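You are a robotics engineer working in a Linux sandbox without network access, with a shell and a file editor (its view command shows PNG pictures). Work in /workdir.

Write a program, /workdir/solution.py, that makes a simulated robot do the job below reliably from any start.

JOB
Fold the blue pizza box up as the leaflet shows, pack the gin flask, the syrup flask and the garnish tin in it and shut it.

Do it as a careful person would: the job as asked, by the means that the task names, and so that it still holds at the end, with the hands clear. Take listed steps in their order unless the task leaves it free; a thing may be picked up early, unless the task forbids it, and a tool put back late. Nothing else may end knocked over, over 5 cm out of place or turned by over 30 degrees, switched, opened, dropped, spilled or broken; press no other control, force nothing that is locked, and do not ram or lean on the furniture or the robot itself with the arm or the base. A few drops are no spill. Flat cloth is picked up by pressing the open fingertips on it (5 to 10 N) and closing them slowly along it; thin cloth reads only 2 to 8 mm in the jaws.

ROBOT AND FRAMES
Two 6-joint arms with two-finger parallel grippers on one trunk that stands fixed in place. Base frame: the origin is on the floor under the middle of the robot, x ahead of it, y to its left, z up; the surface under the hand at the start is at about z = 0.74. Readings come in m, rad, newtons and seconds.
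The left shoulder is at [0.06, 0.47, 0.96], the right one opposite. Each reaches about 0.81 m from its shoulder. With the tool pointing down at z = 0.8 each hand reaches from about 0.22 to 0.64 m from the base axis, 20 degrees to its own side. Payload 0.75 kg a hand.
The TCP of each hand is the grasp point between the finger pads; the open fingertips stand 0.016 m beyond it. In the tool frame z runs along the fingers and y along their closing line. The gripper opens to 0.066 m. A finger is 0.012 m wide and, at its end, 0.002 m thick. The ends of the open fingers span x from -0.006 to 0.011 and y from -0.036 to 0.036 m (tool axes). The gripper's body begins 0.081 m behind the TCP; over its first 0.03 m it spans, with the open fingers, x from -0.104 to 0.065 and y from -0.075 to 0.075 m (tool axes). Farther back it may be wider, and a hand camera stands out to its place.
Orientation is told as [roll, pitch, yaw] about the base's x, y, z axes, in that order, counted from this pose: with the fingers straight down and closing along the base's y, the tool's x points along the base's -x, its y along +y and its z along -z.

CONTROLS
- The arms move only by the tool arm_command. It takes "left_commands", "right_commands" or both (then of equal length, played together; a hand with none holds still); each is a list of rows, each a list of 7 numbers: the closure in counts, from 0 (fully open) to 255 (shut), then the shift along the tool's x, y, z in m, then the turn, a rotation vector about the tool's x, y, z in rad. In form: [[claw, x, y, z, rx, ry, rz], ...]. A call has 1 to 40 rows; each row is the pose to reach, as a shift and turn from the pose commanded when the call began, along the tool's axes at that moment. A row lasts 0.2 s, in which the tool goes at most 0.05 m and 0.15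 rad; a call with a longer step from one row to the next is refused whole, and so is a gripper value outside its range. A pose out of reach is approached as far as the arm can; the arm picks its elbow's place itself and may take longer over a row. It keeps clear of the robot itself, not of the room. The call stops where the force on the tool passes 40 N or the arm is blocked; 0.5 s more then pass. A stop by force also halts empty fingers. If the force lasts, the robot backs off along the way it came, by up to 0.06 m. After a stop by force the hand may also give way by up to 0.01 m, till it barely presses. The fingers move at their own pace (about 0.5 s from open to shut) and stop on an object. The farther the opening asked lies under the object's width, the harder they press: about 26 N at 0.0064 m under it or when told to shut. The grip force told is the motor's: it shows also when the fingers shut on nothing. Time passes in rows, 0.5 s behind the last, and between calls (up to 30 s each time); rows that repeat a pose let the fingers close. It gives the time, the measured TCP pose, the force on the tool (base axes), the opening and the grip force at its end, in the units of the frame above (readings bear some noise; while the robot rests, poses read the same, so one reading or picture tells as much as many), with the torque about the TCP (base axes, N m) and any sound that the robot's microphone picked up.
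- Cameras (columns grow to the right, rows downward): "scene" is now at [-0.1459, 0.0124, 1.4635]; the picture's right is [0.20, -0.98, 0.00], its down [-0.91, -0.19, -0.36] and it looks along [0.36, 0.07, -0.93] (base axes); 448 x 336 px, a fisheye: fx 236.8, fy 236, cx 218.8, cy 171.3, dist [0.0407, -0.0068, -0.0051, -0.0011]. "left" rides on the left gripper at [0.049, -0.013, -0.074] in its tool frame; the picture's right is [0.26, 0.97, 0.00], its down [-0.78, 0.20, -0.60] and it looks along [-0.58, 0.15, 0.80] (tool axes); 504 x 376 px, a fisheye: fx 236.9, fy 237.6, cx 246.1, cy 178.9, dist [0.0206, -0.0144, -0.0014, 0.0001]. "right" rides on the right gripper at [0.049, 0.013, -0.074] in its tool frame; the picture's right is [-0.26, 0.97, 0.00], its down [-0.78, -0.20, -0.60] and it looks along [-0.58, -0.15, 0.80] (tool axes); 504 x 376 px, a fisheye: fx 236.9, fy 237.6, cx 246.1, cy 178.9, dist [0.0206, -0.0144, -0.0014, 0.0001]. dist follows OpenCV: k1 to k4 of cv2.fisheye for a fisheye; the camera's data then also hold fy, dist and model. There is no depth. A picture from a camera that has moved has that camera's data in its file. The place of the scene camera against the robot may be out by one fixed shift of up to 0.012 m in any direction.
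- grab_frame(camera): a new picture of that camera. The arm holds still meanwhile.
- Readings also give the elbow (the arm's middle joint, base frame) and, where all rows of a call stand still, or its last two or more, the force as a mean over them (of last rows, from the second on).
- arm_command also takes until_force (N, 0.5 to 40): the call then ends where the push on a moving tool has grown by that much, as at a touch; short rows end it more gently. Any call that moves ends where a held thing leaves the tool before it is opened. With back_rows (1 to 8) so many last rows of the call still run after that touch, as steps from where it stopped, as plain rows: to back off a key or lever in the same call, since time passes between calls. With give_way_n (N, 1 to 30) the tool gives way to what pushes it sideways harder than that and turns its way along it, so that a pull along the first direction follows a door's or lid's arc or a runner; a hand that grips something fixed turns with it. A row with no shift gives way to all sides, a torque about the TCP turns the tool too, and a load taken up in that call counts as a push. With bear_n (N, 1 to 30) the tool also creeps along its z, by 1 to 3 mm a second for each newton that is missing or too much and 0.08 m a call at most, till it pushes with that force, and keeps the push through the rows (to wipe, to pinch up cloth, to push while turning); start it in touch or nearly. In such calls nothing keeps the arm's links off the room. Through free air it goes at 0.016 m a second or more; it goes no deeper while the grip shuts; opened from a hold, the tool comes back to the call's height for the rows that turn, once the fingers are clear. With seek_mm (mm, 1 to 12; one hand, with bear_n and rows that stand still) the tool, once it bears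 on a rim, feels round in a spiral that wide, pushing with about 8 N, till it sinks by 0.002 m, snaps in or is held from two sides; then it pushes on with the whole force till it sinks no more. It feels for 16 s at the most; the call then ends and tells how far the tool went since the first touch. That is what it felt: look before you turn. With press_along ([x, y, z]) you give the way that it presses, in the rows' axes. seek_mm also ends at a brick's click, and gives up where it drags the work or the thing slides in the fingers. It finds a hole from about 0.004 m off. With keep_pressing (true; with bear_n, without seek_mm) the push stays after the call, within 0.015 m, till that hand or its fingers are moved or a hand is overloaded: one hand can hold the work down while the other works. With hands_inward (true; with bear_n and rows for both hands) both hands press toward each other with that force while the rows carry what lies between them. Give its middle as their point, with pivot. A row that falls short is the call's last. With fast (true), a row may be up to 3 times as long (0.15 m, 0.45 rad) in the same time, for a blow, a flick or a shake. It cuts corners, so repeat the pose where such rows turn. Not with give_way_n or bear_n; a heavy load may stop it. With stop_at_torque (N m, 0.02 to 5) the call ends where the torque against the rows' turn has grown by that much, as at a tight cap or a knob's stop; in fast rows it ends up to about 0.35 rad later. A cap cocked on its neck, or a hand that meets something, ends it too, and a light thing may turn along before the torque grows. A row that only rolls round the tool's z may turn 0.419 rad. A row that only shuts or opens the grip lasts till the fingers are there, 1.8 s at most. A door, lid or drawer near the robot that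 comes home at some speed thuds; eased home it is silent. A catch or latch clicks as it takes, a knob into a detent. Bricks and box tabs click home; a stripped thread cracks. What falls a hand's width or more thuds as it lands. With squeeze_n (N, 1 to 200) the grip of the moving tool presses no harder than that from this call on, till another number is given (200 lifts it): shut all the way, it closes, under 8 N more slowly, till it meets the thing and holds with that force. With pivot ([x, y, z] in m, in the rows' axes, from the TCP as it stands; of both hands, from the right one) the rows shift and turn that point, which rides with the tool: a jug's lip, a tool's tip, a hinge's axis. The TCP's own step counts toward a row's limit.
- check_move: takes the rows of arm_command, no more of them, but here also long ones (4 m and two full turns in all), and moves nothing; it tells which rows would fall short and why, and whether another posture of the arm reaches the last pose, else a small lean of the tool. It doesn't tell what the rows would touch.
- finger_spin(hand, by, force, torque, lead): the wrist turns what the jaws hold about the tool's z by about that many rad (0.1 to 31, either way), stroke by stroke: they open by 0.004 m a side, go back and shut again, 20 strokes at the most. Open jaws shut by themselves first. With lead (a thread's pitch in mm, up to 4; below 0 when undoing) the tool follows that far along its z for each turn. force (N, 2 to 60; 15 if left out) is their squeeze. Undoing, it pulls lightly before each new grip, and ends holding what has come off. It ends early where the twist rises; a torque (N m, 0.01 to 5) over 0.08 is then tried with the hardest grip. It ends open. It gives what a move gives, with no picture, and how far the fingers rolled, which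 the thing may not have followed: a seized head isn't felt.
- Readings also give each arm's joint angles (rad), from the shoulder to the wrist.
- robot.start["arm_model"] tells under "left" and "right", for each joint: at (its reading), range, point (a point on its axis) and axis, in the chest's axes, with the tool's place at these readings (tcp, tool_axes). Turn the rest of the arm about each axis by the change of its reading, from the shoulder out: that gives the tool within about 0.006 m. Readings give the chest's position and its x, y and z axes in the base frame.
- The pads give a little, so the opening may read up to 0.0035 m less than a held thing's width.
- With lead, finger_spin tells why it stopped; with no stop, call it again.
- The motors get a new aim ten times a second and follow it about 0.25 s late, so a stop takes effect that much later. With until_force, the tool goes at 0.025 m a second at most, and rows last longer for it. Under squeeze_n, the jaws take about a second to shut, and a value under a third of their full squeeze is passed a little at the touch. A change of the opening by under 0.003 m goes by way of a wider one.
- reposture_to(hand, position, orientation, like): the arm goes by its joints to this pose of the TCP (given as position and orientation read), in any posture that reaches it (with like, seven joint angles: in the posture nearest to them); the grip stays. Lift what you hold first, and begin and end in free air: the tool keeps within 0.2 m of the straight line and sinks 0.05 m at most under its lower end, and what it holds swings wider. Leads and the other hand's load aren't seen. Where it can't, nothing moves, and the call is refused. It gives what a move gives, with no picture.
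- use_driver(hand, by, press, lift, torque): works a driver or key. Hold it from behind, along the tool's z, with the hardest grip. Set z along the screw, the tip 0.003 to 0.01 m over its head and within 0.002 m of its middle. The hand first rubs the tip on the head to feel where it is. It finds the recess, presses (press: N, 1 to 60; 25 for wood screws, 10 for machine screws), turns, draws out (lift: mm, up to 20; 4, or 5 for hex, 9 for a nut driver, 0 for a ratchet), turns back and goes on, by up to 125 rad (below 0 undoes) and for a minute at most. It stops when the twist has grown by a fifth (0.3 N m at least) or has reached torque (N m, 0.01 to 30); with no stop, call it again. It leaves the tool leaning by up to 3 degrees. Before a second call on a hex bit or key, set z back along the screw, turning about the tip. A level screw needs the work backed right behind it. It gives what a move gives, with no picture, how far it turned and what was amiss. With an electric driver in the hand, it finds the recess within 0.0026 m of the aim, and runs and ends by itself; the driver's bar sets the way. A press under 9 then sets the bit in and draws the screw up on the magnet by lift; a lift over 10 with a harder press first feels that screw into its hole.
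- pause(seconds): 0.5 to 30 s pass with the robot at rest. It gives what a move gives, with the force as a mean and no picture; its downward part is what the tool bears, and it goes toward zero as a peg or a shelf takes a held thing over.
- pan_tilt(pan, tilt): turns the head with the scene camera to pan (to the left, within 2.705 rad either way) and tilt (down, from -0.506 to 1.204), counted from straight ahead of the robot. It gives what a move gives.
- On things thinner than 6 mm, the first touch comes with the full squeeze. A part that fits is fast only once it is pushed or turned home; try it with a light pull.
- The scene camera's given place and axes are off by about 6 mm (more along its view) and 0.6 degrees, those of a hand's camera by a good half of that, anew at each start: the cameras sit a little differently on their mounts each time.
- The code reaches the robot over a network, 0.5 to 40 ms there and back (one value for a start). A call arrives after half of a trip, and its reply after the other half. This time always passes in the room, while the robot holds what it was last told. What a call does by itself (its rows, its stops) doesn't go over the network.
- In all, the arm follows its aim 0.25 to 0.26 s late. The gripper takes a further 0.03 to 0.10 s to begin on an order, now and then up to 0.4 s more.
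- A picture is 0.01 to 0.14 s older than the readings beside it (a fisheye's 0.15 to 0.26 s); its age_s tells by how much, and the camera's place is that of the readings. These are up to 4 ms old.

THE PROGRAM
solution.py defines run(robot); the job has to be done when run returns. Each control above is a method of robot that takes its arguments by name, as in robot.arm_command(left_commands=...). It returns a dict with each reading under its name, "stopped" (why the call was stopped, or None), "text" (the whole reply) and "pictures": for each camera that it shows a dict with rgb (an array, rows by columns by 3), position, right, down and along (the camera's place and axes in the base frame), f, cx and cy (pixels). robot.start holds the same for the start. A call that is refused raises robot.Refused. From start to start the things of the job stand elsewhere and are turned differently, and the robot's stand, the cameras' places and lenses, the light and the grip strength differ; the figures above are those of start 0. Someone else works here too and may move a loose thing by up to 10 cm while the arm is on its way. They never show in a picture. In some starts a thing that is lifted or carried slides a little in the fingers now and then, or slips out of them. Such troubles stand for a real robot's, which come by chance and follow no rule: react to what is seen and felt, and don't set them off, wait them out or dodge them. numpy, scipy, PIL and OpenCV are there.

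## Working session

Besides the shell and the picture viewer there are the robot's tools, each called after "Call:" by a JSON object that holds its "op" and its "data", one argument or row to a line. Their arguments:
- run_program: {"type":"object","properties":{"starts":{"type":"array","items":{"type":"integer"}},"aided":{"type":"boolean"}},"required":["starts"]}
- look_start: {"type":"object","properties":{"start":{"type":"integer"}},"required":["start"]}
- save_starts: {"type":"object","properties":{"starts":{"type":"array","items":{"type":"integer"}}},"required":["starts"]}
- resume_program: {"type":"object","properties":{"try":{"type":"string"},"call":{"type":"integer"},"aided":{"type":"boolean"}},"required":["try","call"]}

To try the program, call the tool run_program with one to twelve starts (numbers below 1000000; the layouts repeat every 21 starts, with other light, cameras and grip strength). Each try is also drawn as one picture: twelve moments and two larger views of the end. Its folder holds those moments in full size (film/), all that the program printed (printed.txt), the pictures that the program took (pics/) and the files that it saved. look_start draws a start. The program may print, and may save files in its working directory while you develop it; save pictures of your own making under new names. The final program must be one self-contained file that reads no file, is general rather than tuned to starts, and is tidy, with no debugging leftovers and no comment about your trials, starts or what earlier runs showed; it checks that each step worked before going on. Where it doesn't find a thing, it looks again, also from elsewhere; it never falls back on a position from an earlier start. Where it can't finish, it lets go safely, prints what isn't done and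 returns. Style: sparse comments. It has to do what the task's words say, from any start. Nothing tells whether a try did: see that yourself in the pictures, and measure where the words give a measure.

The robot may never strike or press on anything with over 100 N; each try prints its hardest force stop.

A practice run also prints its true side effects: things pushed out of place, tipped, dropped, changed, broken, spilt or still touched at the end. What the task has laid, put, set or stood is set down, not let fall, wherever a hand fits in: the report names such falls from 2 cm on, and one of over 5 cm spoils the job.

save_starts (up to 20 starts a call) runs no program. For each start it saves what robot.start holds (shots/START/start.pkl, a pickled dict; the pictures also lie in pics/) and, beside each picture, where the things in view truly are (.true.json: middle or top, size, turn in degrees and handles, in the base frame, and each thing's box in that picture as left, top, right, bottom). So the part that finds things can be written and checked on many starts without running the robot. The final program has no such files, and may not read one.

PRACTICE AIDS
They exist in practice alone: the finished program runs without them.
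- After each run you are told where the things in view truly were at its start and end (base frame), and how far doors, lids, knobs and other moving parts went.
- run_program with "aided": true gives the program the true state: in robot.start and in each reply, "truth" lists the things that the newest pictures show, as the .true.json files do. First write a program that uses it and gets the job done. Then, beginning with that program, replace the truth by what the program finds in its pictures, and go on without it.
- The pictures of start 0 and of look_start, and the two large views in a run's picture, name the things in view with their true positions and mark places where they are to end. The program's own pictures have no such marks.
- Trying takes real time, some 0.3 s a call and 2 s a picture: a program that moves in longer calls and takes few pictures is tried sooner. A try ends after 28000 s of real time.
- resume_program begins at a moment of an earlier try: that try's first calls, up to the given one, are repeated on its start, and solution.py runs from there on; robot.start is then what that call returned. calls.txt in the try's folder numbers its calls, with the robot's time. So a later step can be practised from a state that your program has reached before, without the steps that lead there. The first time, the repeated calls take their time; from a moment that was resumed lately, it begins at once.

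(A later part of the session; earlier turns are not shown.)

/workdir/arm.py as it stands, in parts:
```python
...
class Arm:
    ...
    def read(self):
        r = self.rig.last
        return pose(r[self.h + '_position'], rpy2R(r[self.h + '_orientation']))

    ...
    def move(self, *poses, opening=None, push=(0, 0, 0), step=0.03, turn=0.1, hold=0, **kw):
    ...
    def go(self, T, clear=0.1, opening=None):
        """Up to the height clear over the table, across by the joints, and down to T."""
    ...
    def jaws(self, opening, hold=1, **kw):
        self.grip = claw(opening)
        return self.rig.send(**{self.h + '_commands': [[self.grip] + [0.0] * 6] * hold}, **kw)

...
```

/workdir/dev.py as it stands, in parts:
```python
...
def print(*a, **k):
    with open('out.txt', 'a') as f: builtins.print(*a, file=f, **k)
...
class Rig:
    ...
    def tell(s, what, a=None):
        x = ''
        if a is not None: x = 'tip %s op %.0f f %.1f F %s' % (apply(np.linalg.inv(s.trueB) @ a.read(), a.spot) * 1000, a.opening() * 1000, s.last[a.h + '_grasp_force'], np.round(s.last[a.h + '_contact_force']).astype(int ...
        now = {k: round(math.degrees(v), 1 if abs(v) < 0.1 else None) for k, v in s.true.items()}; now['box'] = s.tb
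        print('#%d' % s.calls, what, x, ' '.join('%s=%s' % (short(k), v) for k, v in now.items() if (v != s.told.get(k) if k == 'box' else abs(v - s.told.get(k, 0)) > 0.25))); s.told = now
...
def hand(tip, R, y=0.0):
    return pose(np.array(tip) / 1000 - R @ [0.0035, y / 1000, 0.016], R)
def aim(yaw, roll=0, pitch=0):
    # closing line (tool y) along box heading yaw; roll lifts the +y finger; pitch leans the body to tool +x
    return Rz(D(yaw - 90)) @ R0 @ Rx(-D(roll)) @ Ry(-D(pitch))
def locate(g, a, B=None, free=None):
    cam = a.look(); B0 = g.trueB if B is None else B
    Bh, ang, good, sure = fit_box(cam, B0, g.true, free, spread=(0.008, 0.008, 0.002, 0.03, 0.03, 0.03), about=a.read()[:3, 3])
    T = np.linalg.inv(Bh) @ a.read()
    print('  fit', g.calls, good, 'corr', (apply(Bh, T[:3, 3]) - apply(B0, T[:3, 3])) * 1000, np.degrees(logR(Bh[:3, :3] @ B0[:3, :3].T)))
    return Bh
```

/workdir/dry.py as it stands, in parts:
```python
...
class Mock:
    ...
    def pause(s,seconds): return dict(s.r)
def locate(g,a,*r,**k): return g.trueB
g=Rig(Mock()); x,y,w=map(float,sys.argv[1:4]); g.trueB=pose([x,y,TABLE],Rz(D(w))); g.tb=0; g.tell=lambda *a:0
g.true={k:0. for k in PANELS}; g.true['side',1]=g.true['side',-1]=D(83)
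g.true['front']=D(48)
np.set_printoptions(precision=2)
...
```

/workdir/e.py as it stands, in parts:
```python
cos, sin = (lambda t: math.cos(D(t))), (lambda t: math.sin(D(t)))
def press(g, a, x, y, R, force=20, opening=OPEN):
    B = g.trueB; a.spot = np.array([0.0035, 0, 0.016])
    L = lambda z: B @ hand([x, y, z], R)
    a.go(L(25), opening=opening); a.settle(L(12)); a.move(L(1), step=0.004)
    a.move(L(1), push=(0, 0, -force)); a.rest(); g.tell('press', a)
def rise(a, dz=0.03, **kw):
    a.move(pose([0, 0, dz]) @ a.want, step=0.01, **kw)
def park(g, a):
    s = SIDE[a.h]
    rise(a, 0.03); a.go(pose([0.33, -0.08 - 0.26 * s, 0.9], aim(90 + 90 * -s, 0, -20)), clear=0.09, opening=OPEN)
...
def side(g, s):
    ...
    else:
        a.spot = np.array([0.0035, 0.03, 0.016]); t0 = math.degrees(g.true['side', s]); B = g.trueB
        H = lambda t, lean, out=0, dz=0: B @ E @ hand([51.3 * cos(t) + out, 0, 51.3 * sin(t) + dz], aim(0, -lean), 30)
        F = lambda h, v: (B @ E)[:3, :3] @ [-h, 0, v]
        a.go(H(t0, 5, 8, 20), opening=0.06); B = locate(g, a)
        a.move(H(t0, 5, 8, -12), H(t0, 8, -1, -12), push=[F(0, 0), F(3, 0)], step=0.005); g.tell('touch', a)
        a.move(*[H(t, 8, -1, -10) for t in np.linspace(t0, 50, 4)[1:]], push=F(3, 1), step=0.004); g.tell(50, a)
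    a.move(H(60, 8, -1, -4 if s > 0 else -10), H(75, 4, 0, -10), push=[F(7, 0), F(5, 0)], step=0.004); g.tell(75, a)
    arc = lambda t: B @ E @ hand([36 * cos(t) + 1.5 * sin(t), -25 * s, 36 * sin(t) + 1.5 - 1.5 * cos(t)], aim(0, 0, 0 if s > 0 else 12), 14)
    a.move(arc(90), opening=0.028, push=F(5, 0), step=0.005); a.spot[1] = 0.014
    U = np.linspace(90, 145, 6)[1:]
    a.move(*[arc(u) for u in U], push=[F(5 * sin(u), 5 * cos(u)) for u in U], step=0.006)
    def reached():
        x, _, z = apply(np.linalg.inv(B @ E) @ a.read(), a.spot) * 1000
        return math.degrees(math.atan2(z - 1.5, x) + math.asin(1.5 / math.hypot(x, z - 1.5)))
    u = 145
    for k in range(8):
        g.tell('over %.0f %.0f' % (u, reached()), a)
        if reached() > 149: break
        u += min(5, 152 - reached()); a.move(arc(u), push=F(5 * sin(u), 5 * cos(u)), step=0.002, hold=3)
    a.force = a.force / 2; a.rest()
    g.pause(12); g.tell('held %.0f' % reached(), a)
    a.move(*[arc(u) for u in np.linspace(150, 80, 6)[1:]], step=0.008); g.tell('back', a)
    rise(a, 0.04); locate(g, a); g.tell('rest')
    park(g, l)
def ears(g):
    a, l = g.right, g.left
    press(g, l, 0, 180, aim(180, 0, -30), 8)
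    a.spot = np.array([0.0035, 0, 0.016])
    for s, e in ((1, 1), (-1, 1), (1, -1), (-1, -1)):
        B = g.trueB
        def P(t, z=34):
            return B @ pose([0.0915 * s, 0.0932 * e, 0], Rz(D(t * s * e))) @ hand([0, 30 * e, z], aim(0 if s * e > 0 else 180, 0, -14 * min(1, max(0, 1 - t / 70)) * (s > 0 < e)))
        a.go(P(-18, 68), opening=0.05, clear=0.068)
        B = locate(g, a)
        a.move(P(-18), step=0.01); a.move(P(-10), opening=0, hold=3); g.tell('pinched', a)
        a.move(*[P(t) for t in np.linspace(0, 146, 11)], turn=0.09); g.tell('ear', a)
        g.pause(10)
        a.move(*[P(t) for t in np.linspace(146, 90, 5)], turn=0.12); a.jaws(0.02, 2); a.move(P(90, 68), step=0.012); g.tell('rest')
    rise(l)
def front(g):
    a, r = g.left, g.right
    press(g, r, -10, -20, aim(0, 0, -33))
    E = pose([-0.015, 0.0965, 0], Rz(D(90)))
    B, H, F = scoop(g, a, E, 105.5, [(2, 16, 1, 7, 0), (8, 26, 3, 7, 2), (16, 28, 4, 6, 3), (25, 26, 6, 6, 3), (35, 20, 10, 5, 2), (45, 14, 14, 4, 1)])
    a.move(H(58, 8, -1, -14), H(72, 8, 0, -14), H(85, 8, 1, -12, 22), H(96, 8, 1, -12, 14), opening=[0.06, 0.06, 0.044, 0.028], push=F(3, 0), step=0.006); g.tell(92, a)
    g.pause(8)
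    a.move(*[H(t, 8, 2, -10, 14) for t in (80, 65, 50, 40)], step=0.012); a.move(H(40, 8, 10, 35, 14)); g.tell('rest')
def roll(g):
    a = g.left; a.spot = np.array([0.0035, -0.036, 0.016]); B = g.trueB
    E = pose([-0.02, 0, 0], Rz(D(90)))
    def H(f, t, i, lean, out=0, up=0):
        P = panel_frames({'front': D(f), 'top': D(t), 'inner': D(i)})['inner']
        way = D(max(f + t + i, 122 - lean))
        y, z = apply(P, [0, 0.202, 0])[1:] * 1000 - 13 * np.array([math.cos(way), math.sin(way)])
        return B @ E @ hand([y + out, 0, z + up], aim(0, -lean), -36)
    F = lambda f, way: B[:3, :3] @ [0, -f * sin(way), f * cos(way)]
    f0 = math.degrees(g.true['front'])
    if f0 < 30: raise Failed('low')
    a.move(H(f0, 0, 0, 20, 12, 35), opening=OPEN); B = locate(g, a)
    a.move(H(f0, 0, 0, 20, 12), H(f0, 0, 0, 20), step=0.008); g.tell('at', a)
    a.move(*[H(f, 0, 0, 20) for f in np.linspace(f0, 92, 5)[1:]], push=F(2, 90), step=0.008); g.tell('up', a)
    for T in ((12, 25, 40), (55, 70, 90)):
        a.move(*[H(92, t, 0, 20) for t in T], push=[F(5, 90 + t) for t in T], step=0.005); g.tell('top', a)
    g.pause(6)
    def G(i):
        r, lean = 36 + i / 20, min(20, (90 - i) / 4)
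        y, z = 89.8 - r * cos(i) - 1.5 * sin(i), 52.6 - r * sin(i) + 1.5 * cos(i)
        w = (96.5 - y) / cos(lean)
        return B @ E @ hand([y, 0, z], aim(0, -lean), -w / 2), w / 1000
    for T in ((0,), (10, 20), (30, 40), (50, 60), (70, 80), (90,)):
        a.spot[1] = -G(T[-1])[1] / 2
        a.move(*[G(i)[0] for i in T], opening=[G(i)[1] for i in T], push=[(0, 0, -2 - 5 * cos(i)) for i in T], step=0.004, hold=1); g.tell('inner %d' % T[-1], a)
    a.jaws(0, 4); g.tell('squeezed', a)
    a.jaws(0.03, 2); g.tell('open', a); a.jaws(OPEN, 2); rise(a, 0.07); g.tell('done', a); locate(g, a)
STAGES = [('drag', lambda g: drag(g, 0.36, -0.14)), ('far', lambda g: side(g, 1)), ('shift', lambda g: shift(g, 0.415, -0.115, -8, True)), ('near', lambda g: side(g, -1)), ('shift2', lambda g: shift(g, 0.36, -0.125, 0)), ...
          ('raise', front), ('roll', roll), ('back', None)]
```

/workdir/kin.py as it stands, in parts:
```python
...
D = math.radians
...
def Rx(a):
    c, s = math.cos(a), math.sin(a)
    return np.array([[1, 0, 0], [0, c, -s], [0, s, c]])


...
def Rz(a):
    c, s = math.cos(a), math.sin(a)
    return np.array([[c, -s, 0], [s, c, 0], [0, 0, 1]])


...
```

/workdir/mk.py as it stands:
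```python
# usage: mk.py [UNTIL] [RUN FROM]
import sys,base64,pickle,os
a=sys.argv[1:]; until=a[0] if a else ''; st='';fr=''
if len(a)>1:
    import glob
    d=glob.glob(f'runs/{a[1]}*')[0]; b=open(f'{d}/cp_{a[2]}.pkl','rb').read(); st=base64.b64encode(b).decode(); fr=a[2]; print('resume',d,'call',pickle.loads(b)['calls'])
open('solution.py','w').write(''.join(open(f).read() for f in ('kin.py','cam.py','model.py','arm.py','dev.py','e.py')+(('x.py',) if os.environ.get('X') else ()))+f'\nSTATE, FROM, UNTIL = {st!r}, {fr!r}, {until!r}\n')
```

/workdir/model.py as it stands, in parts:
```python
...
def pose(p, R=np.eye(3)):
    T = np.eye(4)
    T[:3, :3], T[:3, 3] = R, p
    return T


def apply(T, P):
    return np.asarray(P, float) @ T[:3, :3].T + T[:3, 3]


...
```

```bash
cd /workdir; d=$(ls -d runs/*|tail -1); echo $d; cut -c1-170 $d/out.txt | grep -v "^  fit" | sed 's/box=([^)]*)//; s/F \[[^]]*\]//'
```

```text
runs/051_start12
-- far call 10 t 13
#19 press tip [-43.9  -1.7   3.9] op 66 f 0.1  
#28 touch dz 0.2 tip [141.4 -21.4   1.2] op 61 f 3.1  
#29 roll tip [141.6 -23.7  -0.6] op 61 f 2.7  s+=0.6 
#30 off tip [146.1 -21.8   0.3] op 60 f 0.1  
#31 touch dz 0.2 tip [141.4 -18.9   0.3] op 62 f 4.9  
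#32 roll tip [142.  -21.   -0.6] op 60 f 1.7  s+=1.3 
#33 off tip [147.1 -18.2  -0. ] op 60 f 0.1  
#34 load tip [141.3 -17.5   0. ] op 62 f 4.8  
#35 2 +2 tip [140.7 -18.5   0.2] op 62 f 4.6  s+=1.6 
#36 6 +3 tip [141.4 -19.    3.2] op 62 f 5.2  s+=5.4 
#37 12 +2 tip [140.8 -19.1   7.3] op 62 f 5.0  s+=10
#38 20 +2 tip [138.5 -20.4  13.5] op 62 f 5.1  s+=18
#39 32 +2 tip [136.6 -20.1  21.9] op 62 f 5.0  s+=28 
#40 45 +1 tip [130.8 -19.4  31.8] op 61 f 3.7  s+=41
#41 75 tip [113.3 -17.9  46.1] op 61 f 2.8  s+=66
#43 over 145 139 tip [ 68.2 -40.3  26.1] op 28 f 1.7  s+=135 e++=-1.0 e+-=-1.0
#44 over 150 142 tip [ 66.9 -39.9  24.5] op 28 f 1.3  s+=139 e++=-8 e+-=-8
#45 over 155 144 tip [ 66.5 -40.1  23.5] op 28 f 1.3  s+=141 e++=-12 e+-=-12
#46 over 160 146 tip [ 66.  -40.1  22. ] op 28 f 1.2  s+=143 e++=-18 e+-=-17
#47 over 165 148 tip [ 65.9 -39.5  20.8] op 28 f 0.9  s+=144 e++=-22 e+-=-22
#48 over 169 150 tip [ 65.8 -39.   19.6] op 28 f 1.0  s+=146 e++=-27 e+-=-27
#50 held 148 tip [ 66.7 -39.   20.1] op 28 f 0.8  s+=145 e++=-26 e+-=-26
#51 back tip [100.3 -41.   36.1] op 28 f 0.0  s+=86 e++=-12 e+-=-12
#54 rest  
-- shift call 56 t 92
#61 pinched tip [ 91.4 -43.8  22. ] op 2 f 33.1  s+=90 
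#62 moved tip [ 91.8 -45.7  22.6] op 2 f 33.2  s+=91 back=0.7 e--=0.7 
#68 press tip [-106.    15.7    1.6] op 5 f 0.9  back=0.0 
#69 tilted tip [ 60.9 -42.4 145.3] op 2 f 32.8  front=2.4 s+=71 s-=42 back=14 
#70 held tip [ 59.9 -42.3 146.2] op 2 f 32.6  
#75 lowered tip [ 91.8 -44.4  22.5] op 2 f 32.9  front=0.9 s+=91 s-=18 back=0.5 
#77 shifted  s+=86 back=-0.0
-- near call 77 t 130
#87 press tip [ 8.8 13.3  3.8] op 66 f 0.7  w-=1.4 
#91 touch tip [-137.6  -18.     4.3] op 60 f 1.8  
#92 50 tip [-125.5  -19.9   26.4] op 60 f 1.4  s-=45 
#93 75 tip [-105.8  -20.5   38.2] op 60 f 2.3  s-=72 
#95 over 145 141 tip [-68.6 -40.9  25.7] op 28 f 2.5  front=0.1 s-=136 e-+=-2.8 e--=-2.7 
#96 over 150 146 tip [-66.3 -40.9  23.6] op 28 f 2.5  s-=141 e-+=-14 e--=-14
#97 over 155 149 tip [-65.3 -40.8  22.2] op 28 f 2.4  s-=145 e-+=-22 e--=-22
#98 over 158 152 tip [-64.1 -40.6  20.8] op 28 f 3.4  s-=147 e-+=-29 e--=-28
#100 held 151 tip [-64.5 -40.5  21.3] op 28 f 2.4  s-=146 e-+=-28
#101 back tip [-102.2  -39.9   39.1] op 28 f 0.0  s-=87 e-+=-14 e--=-14
#104 rest  
-- shift2 call 106 t 191
#111 pinched tip [ 91.8 -44.5  19.1] op 2 f 33.1  s+=90 
#112 moved tip [ 91.9 -43.3  19.2] op 2 f 33.3  s+=91 
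#114 shifted  s+=86
-- ears call 114 t 208
#122 press tip [ -1.4 178.9   1.7] op 66 f 0.1  
#127 pinched tip [ 92.6 117.8  33.5] op 2 f 33.3  front=-2.4 inner=1.3 top=0.5 s+=95 e++=-10 back=0.5 
#128 ear tip [76.  79.7 32.7] op 2 f 33.1  front=-0.1 inner=0.6 s+=90 e++=132 back=-1.3 
#132 rest  inner=0.0 top=-0.0 s+=87 e++=79 back=-0.2 e--=-13 
#137 pinched tip [-94.6 117.4  30.9] op 2 f 32.9  front=0.5 s+=86 s-=91 e++=78 e-+=-11 back=-0.8 
#138 ear tip [-77.9  78.   37.4] op 2 f 32.9  front=-3.1 s-=84 e-+=139 back=0.9 lid=0.1 
#142 rest  front=0.2 s-=87 e-+=83 back=-0.2 
#147 pinched tip [  98.7 -123.2   30.2] op 2 f 32.5  front=-0.7 s+=90 back=-0.5 e+-=-11 w+=0.3 
#148 ear tip [ 73.2 -67.3  30.1] op 2 f 33.3  front=0.6 s+=88 back=-0.8 e+-=142 
#152 rest  front=0.1 s+=87 back=-0.1 e+-=85 
#157 pinched tip [ -97.6 -123.3   35.8] op 2 f 32.9  front=-1.4 s-=89 back=0.2 e--=-10 
#158 ear tip [-72.6 -65.5  35.4] op 2 f 33.3  front=-0.2 top=-0.3 s-=90 e--=145 
#162 rest  front=0.1 s-=88 e--=86 
-- raise call 163 t 344
#170 press tip [ -8.  -21.2   3.6] op 66 f 0.6  
#179 touch dz -1.4 tip [-15.2 195.6  -2. ] op 61 f 3.8  top=0.3 
#180 roll tip [-16.3 197.   -0.5] op 61 f 4.6  
#181 off tip [-14.4 200.7  -2.1] op 60 f 0.0  
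#182 touch dz -1.4 tip [-18.5 195.7  -2.1] op 62 f 6.3  
#183 roll tip [-19.7 196.2  -0.6] op 62 f 5.4  
#184 off tip [-18.6 200.6  -1.9] op 60 f 0.1  
#185 load tip [-20.5 195.2  -1.8] op 62 f 6.6  
#186 2 +2 tip [-21.2 195.9  -0.4] op 61 f 3.5  front=0.6
#187 8 +1 tip [-20.2 197.    9.5] op 62 f 5.0  front=3.2 inner=2.5 top=2.9 
#188 16 +0 tip [-20.3 192.8  28.2] op 61 f 3.8  front=7 inner=9 top=10 
#189 25 +0 tip [-20.2 183.8  45.4] op 61 f 3.0  front=13 inner=14 top=15
#190 35 +0 tip [-19.5 172.5  57.9] op 60 f 0.0  front=0.1 inner=-1.6 top=2.8
#200 touch dz -1.3 tip [-17.  195.8  -2.2] op 61 f 4.1  inner=-1.9 top=2.2
#201 roll tip [-18.1 196.3  -1. ] op 61 f 4.5  top=2.5
#202 off tip [-13.8 202.6  -2.3] op 60 f 0.1  inner=-1.6 top=2.8
#203 touch dz -1.3 tip [-16.3 195.4  -2.1] op 62 f 4.9  inner=-2.1 top=1.9
#204 roll tip [-17.5 196.3  -0.8] op 61 f 4.2  top=2.3
#205 off tip [-13.5 203.5  -1.9] op 60 f 0.0  inner=-1.5 top=2.8 
#206 load tip [-15.6 195.9  -1.8] op 62 f 5.3  inner=-1.9 top=2.4
#207 2 +2 tip [-16.3 197.    0.8] op 61 f 3.7  inner=-1.1 top=3.6
#208 8 +1 tip [-15.4 194.3  16.1] op 60 f 2.4  front=4.7 inner=4.1 top=10
#209 16 +0 tip [-14.5 189.2  31.9] op 60 f 1.0  front=13 inner=5.1 top=11
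#210 25 +0 tip [-14.  182.3  46.1] op 60 f 1.0  front=19 inner=7 top=14
#211 35 +0 tip [-13.7 174.5  57.3] op 60 f 0.9  front=24 inner=9 top=15
#212 45 +0 tip [-12.7 163.9  66.3] op 60 f 1.7  front=31 inner=10 top=17 s+=86
FAILED the left hand cannot reach [ 0.4 -0.1  0.9]
```

```bash
cd /workdir; python3 - <<'E'
import pickle,collections
L=pickle.load(open('runs/049_start12/log.pkl','rb'))
c=collections.Counter()
for e in L:
    for l in e['r']['text'].split('\n'):
        c[l.split(':')[0][:60]]+=1
print([k for k,v in c.items() if v<40])
for e in L:
    if e['call'] in (235,236,237,238):
        print(e['call'],e['r']['text'].split('head pan')[1][:300].replace('\n',' | '))
        for t in e['r']['truth']:
            if 'wall' in t['name'] and 'back' not in t['name'] or t['name'].endswith('box'): print('   ',t['name'][-10:],t['centre'],t.get('pivot'),t.get('now'),t.get('handles'))
E
grep -n "box=" runs/051_start12/out.txt | sed -n '/pinched/,$p' | sed 's/tip.*box/box/' | sed -n 14,34p | cut -c1-80
```

```text
['left_mean force', 'right_mean force', 'taken', 'stopped in row 4 (right hand)']
235 , tilt: [-0.199, 1.201] | stops so far: 1, the hardest at 60 N
     pizza box [0.355, -0.111, 0.741] None None None
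    inner wall [0.356, -0.033, 0.777] [0.357, -0.016, 0.796] 76.7 [[0.356, -0.045, 0.764]]
    front wall [0.357, -0.012, 0.767] [0.357, -0.014, 0.741] 85.7 None
    x wall top [0.357, -0.014, 0.794] [0.357, -0.01, 0.792] 65.3 None
236 , tilt: [-0.199, 1.201] | stops so far: 1, the hardest at 60 N
     pizza box [0.358, -0.115, 0.741] None None None
    inner wall [0.362, -0.025, 0.77] [0.362, -0.025, 0.795] 109.9 [[0.362, -0.025, 0.752]]
    front wall [0.363, -0.019, 0.767] [0.363, -0.019, 0.741] 90.0 None
    x wall top [0.362, -0.022, 0.794] [0.363, -0.019, 0.792] 70.2 None
237 , tilt: [-0.199, 1.201] | stops so far: 1, the hardest at 60 N
     pizza box [0.358, -0.115, 0.741] None None None
    inner wall [0.362, -0.026, 0.77] [0.362, -0.025, 0.795] 108.7 [[0.362, -0.026, 0.753]]
    front wall [0.363, -0.019, 0.767] [0.363, -0.019, 0.741] 89.7 None
    x wall top [0.362, -0.022, 0.794] [0.363, -0.019, 0.792] 69.7 None
238 , tilt: [-0.199, 1.201] | stops so far: 1, the hardest at 60 N
     pizza box [0.358, -0.115, 0.741] None None None
    x wall top [0.362, -0.022, 0.794] [0.363, -0.019, 0.793] 69.7 None
    inner wall [0.362, -0.026, 0.77] [0.362, -0.025, 0.795] 108.6 [[0.362, -0.026, 0.753]]
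    front wall [0.363, -0.019, 0.767] [0.363, -0.019, 0.741] 89.7 None
60:#128 ear box=(0.359, -0.148, 0.744, 8.0, 1)
61:#132 rest  inner=0.0 top=-0.0 s+=87 e++=79 back=-0.2 e--=-13 box=(0.36, -0.14
63:#137 pinched box=(0.361, -0.148, 0.742, 8.0, 1)
64:#138 ear box=(0.371, -0.15, 0.745, 11.0, 1)
65:#142 rest  front=0.2 s-=87 e-+=83 back=-0.2 box=(0.371, -0.152, 0.742, 10.0, 
67:#147 pinched box=(0.369, -0.152, 0.743, 9.0, 0)
68:#148 ear box=(0.371, -0.153, 0.742, 10.0, 1)
69:#152 rest  front=0.1 s+=87 back=-0.1 e+-=85 box=(0.371, -0.153, 0.742, 10.0, 
71:#157 pinched box=(0.371, -0.153, 0.743, 10.0, 1)
72:#158 ear box=(0.369, -0.154, 0.742, 10.0, 0)
73:#162 rest  front=0.1 s-=88 e--=86 box=(0.369, -0.156, 0.742, 10.0, 0)
75:#170 press box=(0.37, -0.153, 0.741, 10.0, 0)
77:#179 touch dz -1.4 box=(0.37, -0.154, 0.741, 10.0, 0)
78:#180 roll box=(0.37, -0.155, 0.741, 10.0, 0)
80:#182 touch dz -1.4 box=(0.37, -0.155, 0.741, 9.0, 0)
85:#187 8 +1 box=(0.37, -0.156, 0.741, 9.0, 0)
86:#188 16 +0 box=(0.371, -0.156, 0.741, 9.0, 0)
95:#205 off box=(0.371, -0.157, 0.741, 9.0, 0)
```

```bash
cd /workdir; sed -n '/-- ears/,/-- raise/p' runs/051_start12/out.txt | grep -E "fit|press|#127" | cut -c1-190; python3 ov.py 051 125 135
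```

```text
#122 press tip [ -1.4 178.9   1.7] op 66 f 0.1 F [ 1 -2  4] box=(0.36, -0.127, 0.742, 0.0, 0)
  fit 125 128 corr [-15.2  -0.6   2. ] [-0.8 -4.1 -2.5]
#127 pinched tip [ 92.6 117.8  33.5] op 2 f 33.3 F [-5 -8  3] front=-2.4 inner=1.3 top=0.5 s+=95 e++=-10 back=0.5 box=(0.354, -0.126, 0.742, -1.0, 1)
  fit 135 65 corr [ 3.2 -1.8  0.1] [-0.1 -1.   0.3]
  fit 145 199 corr [ 0.2  0.7 -1.3] [-2.3 -0.5 -1.1]
  fit 155 109 corr [-1.   2.1  1.2] [-0.9 -0.8 -1.3]
125 128 tips [ 91.1 129.2  63.3 138.9 115.8  59.5] read [ 77.4 129.4  63.6 124.8 113.9  63.4]
135 65 tips [ -81.   130.4   66.  -128.4  115.2   66.5] read [ -77.8  128.3   66.4 -125.2  112.7   66.2]
```

View /workdir/v/a.png

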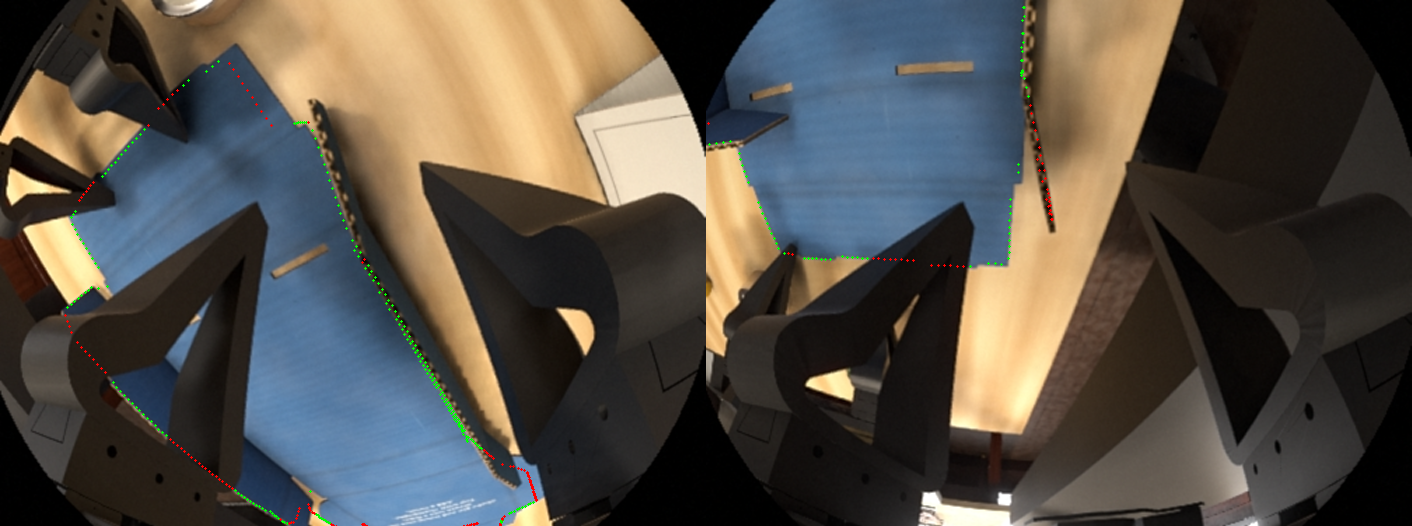

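```bash
cd /workdir
python3 - <<'E'
s=open('e.py').read()
s=s.replace("hand([36 * cos(t) + 1.5 * sin(t), -25 * s, 36 * sin(t) + 1.5 - 1.5 * cos(t)]","hand([r(t) * cos(t) + 1.5 * sin(t), -25 * s, r(t) * sin(t) + 1.5 - 1.5 * cos(t)]")
s=s.replace("    arc = lambda t: B @ E @ hand([r(t)","    r = lambda t: 36 + max(0, t - 100) / 9\n    arc = lambda t: B @ E @ hand([r(t)")
s=s.replace("U = np.linspace(90, 145, 6)[1:]","U = np.linspace(90, 155, 7)[1:]").replace("    u = 145\n","    u = 155\n").replace("if reached() > 149: break","if reached() > 154.5: break").replace("min(5, 152 - reached())","min(6, 157.5 - reached())")
s=s.replace("*[arc(u) for u in np.linspace(150, 80, 6)[1:]]","*[pose([0, 0, -0.003 * (u < 125)]) @ arc(u) for u in np.linspace(150, 80, 6)[1:]]")
s=s.replace("P(-18, 68)","P(-22, 68)").replace("a.move(P(-18), step=0.01); a.move(P(-10), opening=0, hold=3)","a.move(P(-22), step=0.01); a.move(P(-15), opening=0, hold=3)")
# front by tilt
a=s.index("def front(g):"); b=s.index("def roll(g):")
s=s[:a]+'''def crack(g):
    a, l = g.right, g.left; a.spot = np.array([0.0035, 0, 0.016])
    B = g.trueB; H = lambda z, t=0: B @ pose([0, 0.0965, 0], Rx(-D(t))) @ pose([0, -0.0965, 0]) @ hand([92, -60, z], Rx(D(t * 0.7)) @ aim(0))
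    a.go(H(70), opening=0.04, clear=0.07); B = locate(g, a)
    a.move(H(26), step=0.01); a.jaws(0, 3); g.tell('pinched', a)
    press(g, l, 0, 111, aim(180, 0, -25), opening=0.004)
    a.move(*[H(26, t) for t in range(6, 40, 6)], step=0.012); g.tell('tilted', a)
    g.pause(6); g.tell('held', a)
    a.move(*[H(26, t) for t in (30, 24, 18)], step=0.012)
    rise(l, 0.07)
    a.move(*[H(26, t) for t in (12, 6, 0)], step=0.012); g.tell('lowered', a)
    a.jaws(0.03, 2); rise(a, 0.05); park(g, l); g.tell('cracked')
def front(g):
    a, r = g.left, g.right
    press(g, r, -10, -20, aim(0, 0, -33))
    E = pose([-0.015, 0.0965, 0], Rz(D(90)))
    a.spot = np.array([0.0035, 0.03, 0.016]); t0 = math.degrees(g.true['front']); B = g.trueB
    H = lambda t, lean, out=0, dz=0, y=30: B @ E @ hand([105.5 * cos(t) + out, 0, 105.5 * sin(t) + dz], aim(0, -lean), y)
    F = lambda h, v: (B @ E)[:3, :3] @ [-h, 0, v]
    a.go(H(t0, 20, 12, 20), opening=0.06); B = locate(g, a)
    a.move(H(t0, 20, 16, -16), H(t0, 24, -6, -16), step=0.008); g.tell('touch', a)
    a.move(*[H(t, 32 - t / 2.5, -6, -16) for t in np.linspace(t0, 50, 5)[1:]], push=F(1, 1), step=0.006); g.tell(50, a)
    a.move(H(60, 8, -3, -16), H(72, 8, 0, -16), H(85, 8, 1, -16, 22), H(95, 8, 1, -16, 14), opening=[0.06, 0.06, 0.044, 0.028], push=F(3, 0), step=0.006); g.tell(92, a)
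    g.pause(8)
    a.move(*[H(t, 8, 2, -14, 14) for t in (80, 65, 50, 40)], step=0.012); a.move(H(40, 8, 10, 35, 14)); g.tell('rest')
'''+s[b:]
s=s.replace("- 13 * np.array([math.cos(way)","- 28 * np.array([math.cos(way)").replace("H(f0, 0, 0, 20, 12, 35)","H(f0, 0, 0, 20, 12, 50)")
s=s.replace("push=[F(5, 90 + t) for t in T], step=0.005); g.tell('top', a)\n    g.pause(6)","push=[F(8, 90 + t) for t in T], step=0.005); g.tell('top', a)\n    g.pause(8); g.tell('held', a)")
s=s.replace("('raise', front),","('crack', crack), ('raise', front),")
open('e.py','w').write(s)
s=open('dev.py').read()
s=s.replace("    return Bh","    return Bh if np.linalg.norm(apply(Bh, T[:3, 3]) - apply(B0, T[:3, 3])) < 0.011 else B0")
open('dev.py','w').write(s)
E
sed -i "s/g.true\['front'\]=D(48)/g.true['front']=D(48 if 'roll' in sys.argv else 16)/" dry.py
python3 dry.py 0.36 -0.125 0 crack raise; python3 dry.py 0.36 -0.125 0 roll; python3 mk.py back 048 far
```

```text
crack ok 
   left 0.497 [0.69 0.13 1.41 0.37 0.59 2.02] [0.91 0.81 2.02 0.48 0.81 2.26]
   right 0.547 [ 0.62  0.6   1.08 -0.14  0.96  2.19] [0.75 0.74 1.49 0.   1.45 2.35]
raise ok 
   left 0.575 [0.87 0.55 0.83 0.07 0.56 0.47] [1.04 0.91 1.68 0.51 1.28 1.02]
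   right 0.357 [0.61 0.49 2.08 1.17 0.48 1.02] [0.61 0.56 2.09 1.28 0.5  1.15]
roll ok 
   left 0.582 [ 0.82  0.41  0.76 -0.    0.59  0.51] [1.06 1.05 1.81 0.42 1.42 1.06]
resume runs/048_start12 call 10
```

Call:
{"op": "resume_program", "data": {
  "try": "048_start12",
  "call": 10,
  "aided": true
}}

```text
start 12: the program ran to its end; ended at 455 s after 213 calls; force stops 0; side effects: kit is still touched; picture: runs/052_start12/film.png
truly, at the start (base frame, m): blue pizza box middle [0.321, -0.162, 0.741], turned 170.0 degrees; gin flask middle [0.354, 0.23, 0.751], turned 14.0 degrees; blue pizza box inside top [0.32, -0.164, 0.743], turned 170.0 degrees; syrup flask middle [0.596, 0.126, 0.751], turned 80.0 degrees; garnish tin middle [0.452, 0.112, 0.752], turned 22.0 degrees; blue pizza box front wall middle [0.342, -0.041, 0.741], turned to -0.0 degrees (shut 90.0, open 0.0); blue pizza box inner wall middle [0.352, 0.015, 0.741], turned to 0.0 degrees (shut 90.0, open 0.0); blue pizza box wall top middle [0.347, -0.013, 0.741], turned to -0.0 degrees (shut 90.0, open 0.0); blue pizza box left side middle [0.436, -0.182, 0.741], turned to 0.0 degrees (shut 90.0, open 0.0); blue pizza box right side middle [0.205, -0.142, 0.741], turned to -0.0 degrees (shut 90.0, open 0.0); blue pizza box left front ear middle [0.457, -0.062, 0.741], turned to -0.0 degrees (shut 90.0, open 0.0); blue pizza box right front ear middle [0.227, -0.021, 0.741], turned to -0.0 degrees (shut 90.0, open 0.0); blue pizza box back wall middle [0.299, -0.282, 0.741], turned to -0.0 degrees (shut 90.0, open 0.0); blue pizza box left back ear middle [0.415, -0.302, 0.741], turned to 0.0 degrees (shut 90.0, open 0.0); blue pizza box right back ear middle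 [0.184, -0.262, 0.741], turned to 0.0 degrees (shut 90.0, open 0.0); blue pizza box lid middle [0.279, -0.398, 0.741], turned to 0.0 degrees (shut 90.0, open 0.0)
truly, at the end (base frame, m): blue pizza box middle [0.358, -0.125, 0.741], turned -175.0 degrees; gin flask middle [0.354, 0.23, 0.751], turned 14.0 degrees; blue pizza box inside top [0.358, -0.127, 0.743], turned -175.0 degrees; syrup flask middle [0.596, 0.126, 0.751], turned 80.0 degrees; garnish tin middle [0.452, 0.115, 0.752], turned 20.0 degrees; blue pizza box inner wall middle [0.349, -0.019, 0.804], turned to 33.6 degrees (shut 90.0, open 0.0); blue pizza box back wall middle [0.369, -0.247, 0.741], turned to 0.0 degrees (shut 90.0, open 0.0); blue pizza box wall top middle [0.347, 0.001, 0.785], turned to 56.7 degrees (shut 90.0, open 0.0); blue pizza box right back ear middle [0.303, -0.227, 0.767], turned to 82.4 degrees (shut 90.0, open 0.0); blue pizza box left back ear middle [0.43, -0.217, 0.767], turned to 80.7 degrees (shut 90.0, open 0.0); blue pizza box right front ear middle [0.288, -0.036, 0.767], turned to 87.4 degrees (shut 90.0, open 0.0); blue pizza box front wall middle [0.349, -0.013, 0.762], turned to 52.0 degrees (shut 90.0, open 0.0); blue pizza box right side middle [0.267, -0.133, 0.767], turned to 90.1 degrees (shut 90.0, open 0.0); blue pizza box left side middle [0.449, -0.117, 0.767], turned to 90.0 degrees (shut 90.0, open 0.0); blue pizza box left front ear middle [0.412, -0.025, 0.767], turned to 87.4 degrees (shut 90.0, open 0.0); blue pizza box lid middle [0.378, -0.363, 0.741], turned to -0.0 degrees (shut 90.0, open 0.0)
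truly, parts that move: blue pizza box front wall turns from 90 (shut) to 0 (open) degrees: -0 at the start, -5.1 to 90.5 on the way, 52 at the end; blue pizza box inner wall turns from 90 (shut) to 0 (open) degrees: 0 at the start, 0 to 64 on the way, 33.6 at the end; blue pizza box wall top turns from 90 (shut) to 0 (open) degrees: -0 at the start, -0 to 98.2 on the way, 56.7 at the end; blue pizza box left side turns from 90 (shut) to 0 (open) degrees: 0 at the start, 0 to 159.3 on the way, 90 at the end; blue pizza box right side turns from 90 (shut) to 0 (open) degrees: -0 at the start, -0 to 157.7 on the way, 90.1 at the end; blue pizza box left front ear turns from 90 (shut) to 0 (open) degrees: -0 at the start, -72.7 to 139.4 on the way, 87.4 at the end; blue pizza box right front ear turns from 90 (shut) to 0 (open) degrees: -0 at the start, -68 to 144.9 on the way, 87.4 at the end; blue pizza box back wall turns from 90 (shut) to 0 (open) degrees: -0 at the start, -2.5 to 13.4 on the way, 0 at the end
```

```bash
cd /workdir; cat > o.sh <<'E'
d=$(ls -d runs/*|tail -1); echo $d; sed -n "/-- ${1:-}/,\$p" $d/out.txt | grep -v "^  fit" | sed 's/F \[[^]]*\]//; s/, 0.74[0-9]//; s/  */ /g' | cut -c1-170
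E
sh o.sh | sed 's/box=([^)]*)//' | grep -vE "touch|roll tip|off|pinched|moved|press"
```

```text
runs/052_start12
-- far call 10 t 13
#34 load tip [141.7 -15.6 -0. ] op 62 f 4.7 
#35 2 +2 tip [141.3 -17.3 0.9] op 62 f 4.8 s+=2.6 
#36 6 +2 tip [141.1 -18. 3.5] op 62 f 4.4 s+=6
#37 12 +3 tip [140.2 -18.2 8. ] op 62 f 5.0 s+=11
#38 20 +3 tip [139.4 -18.8 13.4] op 62 f 4.5 s+=18 
#39 32 +4 tip [135.1 -19. 23.7] op 62 f 4.5 s+=30
#40 45 +2 tip [129.9 -18.1 32.6] op 61 f 3.5 s+=42
#41 75 tip [112.4 -16.3 45.9] op 61 f 2.9 s+=67
#43 over 155 142 tip [ 62.1 -38.2 27.9] op 28 f 1.4 s+=140 e++=-8 e+-=-8
#44 over 161 147 tip [ 60.1 -38. 24.5] op 28 f 0.7 s+=145 e++=-23 e+-=-23
#45 over 167 150 tip [ 59.6 -37.8 22.6] op 28 f 0.8 s+=148 e++=-32 e+-=-32
#46 over 173 160 tip [ 55.9 -37.6 16.2] op 28 f 0.3 s+=159 e++=-70 e+-=-70
#48 held 160 tip [ 55.9 -37.5 16.4] op 28 f 0.2 e++=-73 e+-=-73
#49 back tip [100.4 -40.8 33.7] op 28 f 0.0 s+=95 e++=-41 e+-=-41
#52 rest 
-- shift call 54 t 90
#69 tilted tip [ 61.3 -49.3 145. ] op 2 f 33.2 front=1.5 s+=71 s-=41 back=13 
#70 held tip [ 61.3 -49.2 145.9] op 2 f 33.1 
#75 lowered tip [ 91.4 -52.2 22.7] op 2 f 32.8 front=0.9 s+=90 s-=18 back=0.4 
#77 shifted back=-0.0
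-- near call 77 t 129
#92 50 tip [-125.3 -19. 26.9] op 60 f 1.6 s-=47 
#93 75 tip [-104.8 -19.7 39. ] op 60 f 2.3 s-=75 
#95 over 155 146 tip [-60.4 -42.8 26. ] op 30 f 4.3 front=0.2 s-=143 e-+=-16 e--=-16 
#96 over 161 154 tip [-57.5 -42.5 21.4] op 30 f 3.6 s-=151 e-+=-45 e--=-45
#97 over 164 160 tip [-55.8 -42.7 17.7] op 29 f 3.2 s-=158 e-+=-67 e--=-67
#99 held 159 tip [-56.3 -41.6 18.2] op 29 f 2.3 s-=157 
#100 back tip [-100.4 -41.5 36.6] op 28 f 0.1 s-=142 e-+=-38 e--=-38
#103 rest 
-- shift2 call 105 t 188
#114 shifted 
-- ears call 114 t 207
#128 ear tip [74.5 72.9 31.1] op 2 f 32.8 front=-2.3 inner=1.1 top=0.6 s+=89 e++=139 back=0.5 
#132 rest front=-0.1 inner=0.1 top=0.1 e++=83 back=-0.2 
#138 ear tip [-76. 72.3 34.9] op 2 f 32.7 front=-4.3 inner=1.7 top=0.9 s-=87 e-+=145 lid=0.4 
#142 rest front=-1.0 inner=0.3 top=0.5 s-=89 e-+=86 lid=0.1 
#148 ear tip [ 72.1 -65.3 31.6] op 2 f 32.8 front=-0.5 back=-0.4 e+-=142 
#152 rest front=0.0 inner=0.0 top=-0.0 e+-=85 
#158 ear tip [-73. -66.8 35.4] op 2 f 33.2 front=-1.3 top=0.5 e--=145 
#162 rest front=-1.0 e--=87
-- crack call 163 t 343
#177 tilted tip [ 95. -35.3 104.7] op 2 f 33.2 front=32 s+=89 e++=84 back=-2.4 
#178 held tip [ 93.7 -36.2 105.8] op 2 f 33.5 front=33 s+=90 e++=85 
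#181 lowered tip [ 91.6 -58.5 25.5] op 2 f 33.5 front=15 s+=91 e++=84 back=-1.0 
#185 cracked back=-0.2 
-- raise call 185 t 383
#198 50 tip [-14.2 155.5 65.9] op 60 f 1.2 front=43 inner=7 top=8 s+=89 s-=89 e++=86 
#199 92 tip [-14.3 100.3 87.7] op 28 f 0.6 front=89 inner=6 top=7 e++=90 e-+=90
#202 rest front=43 inner=1.0 top=0.8 e++=86 e-+=86
-- roll call 202 t 418
#206 at tip [-23.7 178. 48.2] op 66 f 0.0 
#207 up tip [-24.3 96.9 84.2] op 66 f 0.0 front=85 inner=3.0 top=3.5 s+=88 e++=89 e-+=89
#208 top tip [-25.1 74.3 78.1] op 66 f 0.0 front=90 inner=12 top=21 e++=90 e-+=90
#209 top tip [-25.7 65.4 54.1] op 66 f 0.0 front=87 inner=11 top=80 e++=89 e-+=89
#210 held tip [-25.9 65.8 51.8] op 66 f 0.1 front=86 inner=9 top=88 s+=89
#211 inner 0 tip [-25.9 55.7 47.6] op 46 f 0.1 front=90 inner=6 top=90 s+=90 s-=90 e++=90 e-+=90
#212 inner 20 tip [-26.1 54.4 39.1] op 44 f 0.1 inner=12 top=98
#213 inner 40 tip [-27.5 56. 29.7] op 38 f 1.6 inner=28
 STOP 214 stopped in row 4 (left hand): the held thing left the tool; the commanded pose is now the measured one
#215 inner 60 tip [-27.6 64.8 24.1] op 28 f 5.2 front=89 inner=48 top=97 
#216 inner 80 tip [-27.2 74.6 22.7] op 18 f 18.6 inner=63 
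#217 inner 90 tip [-27.1 78.5 23.4] op 18 f 33.2 top=96 back=0.4 
#218 squeezed tip [-27.1 77.8 23.4] op 18 f 32.6 inner=64 
#219 open tip [-26.2 73.8 23.7] op 30 f 0.9 front=88 inner=51 top=92 back=0.0 e+-=82 e--=84 
#221 done tip [-26.9 74.9 91.6] op 66 f 0.0 front=52 inner=34 top=57 e++=87 e-+=87 e+-=81 e--=82
-- back call 223 t 455
```

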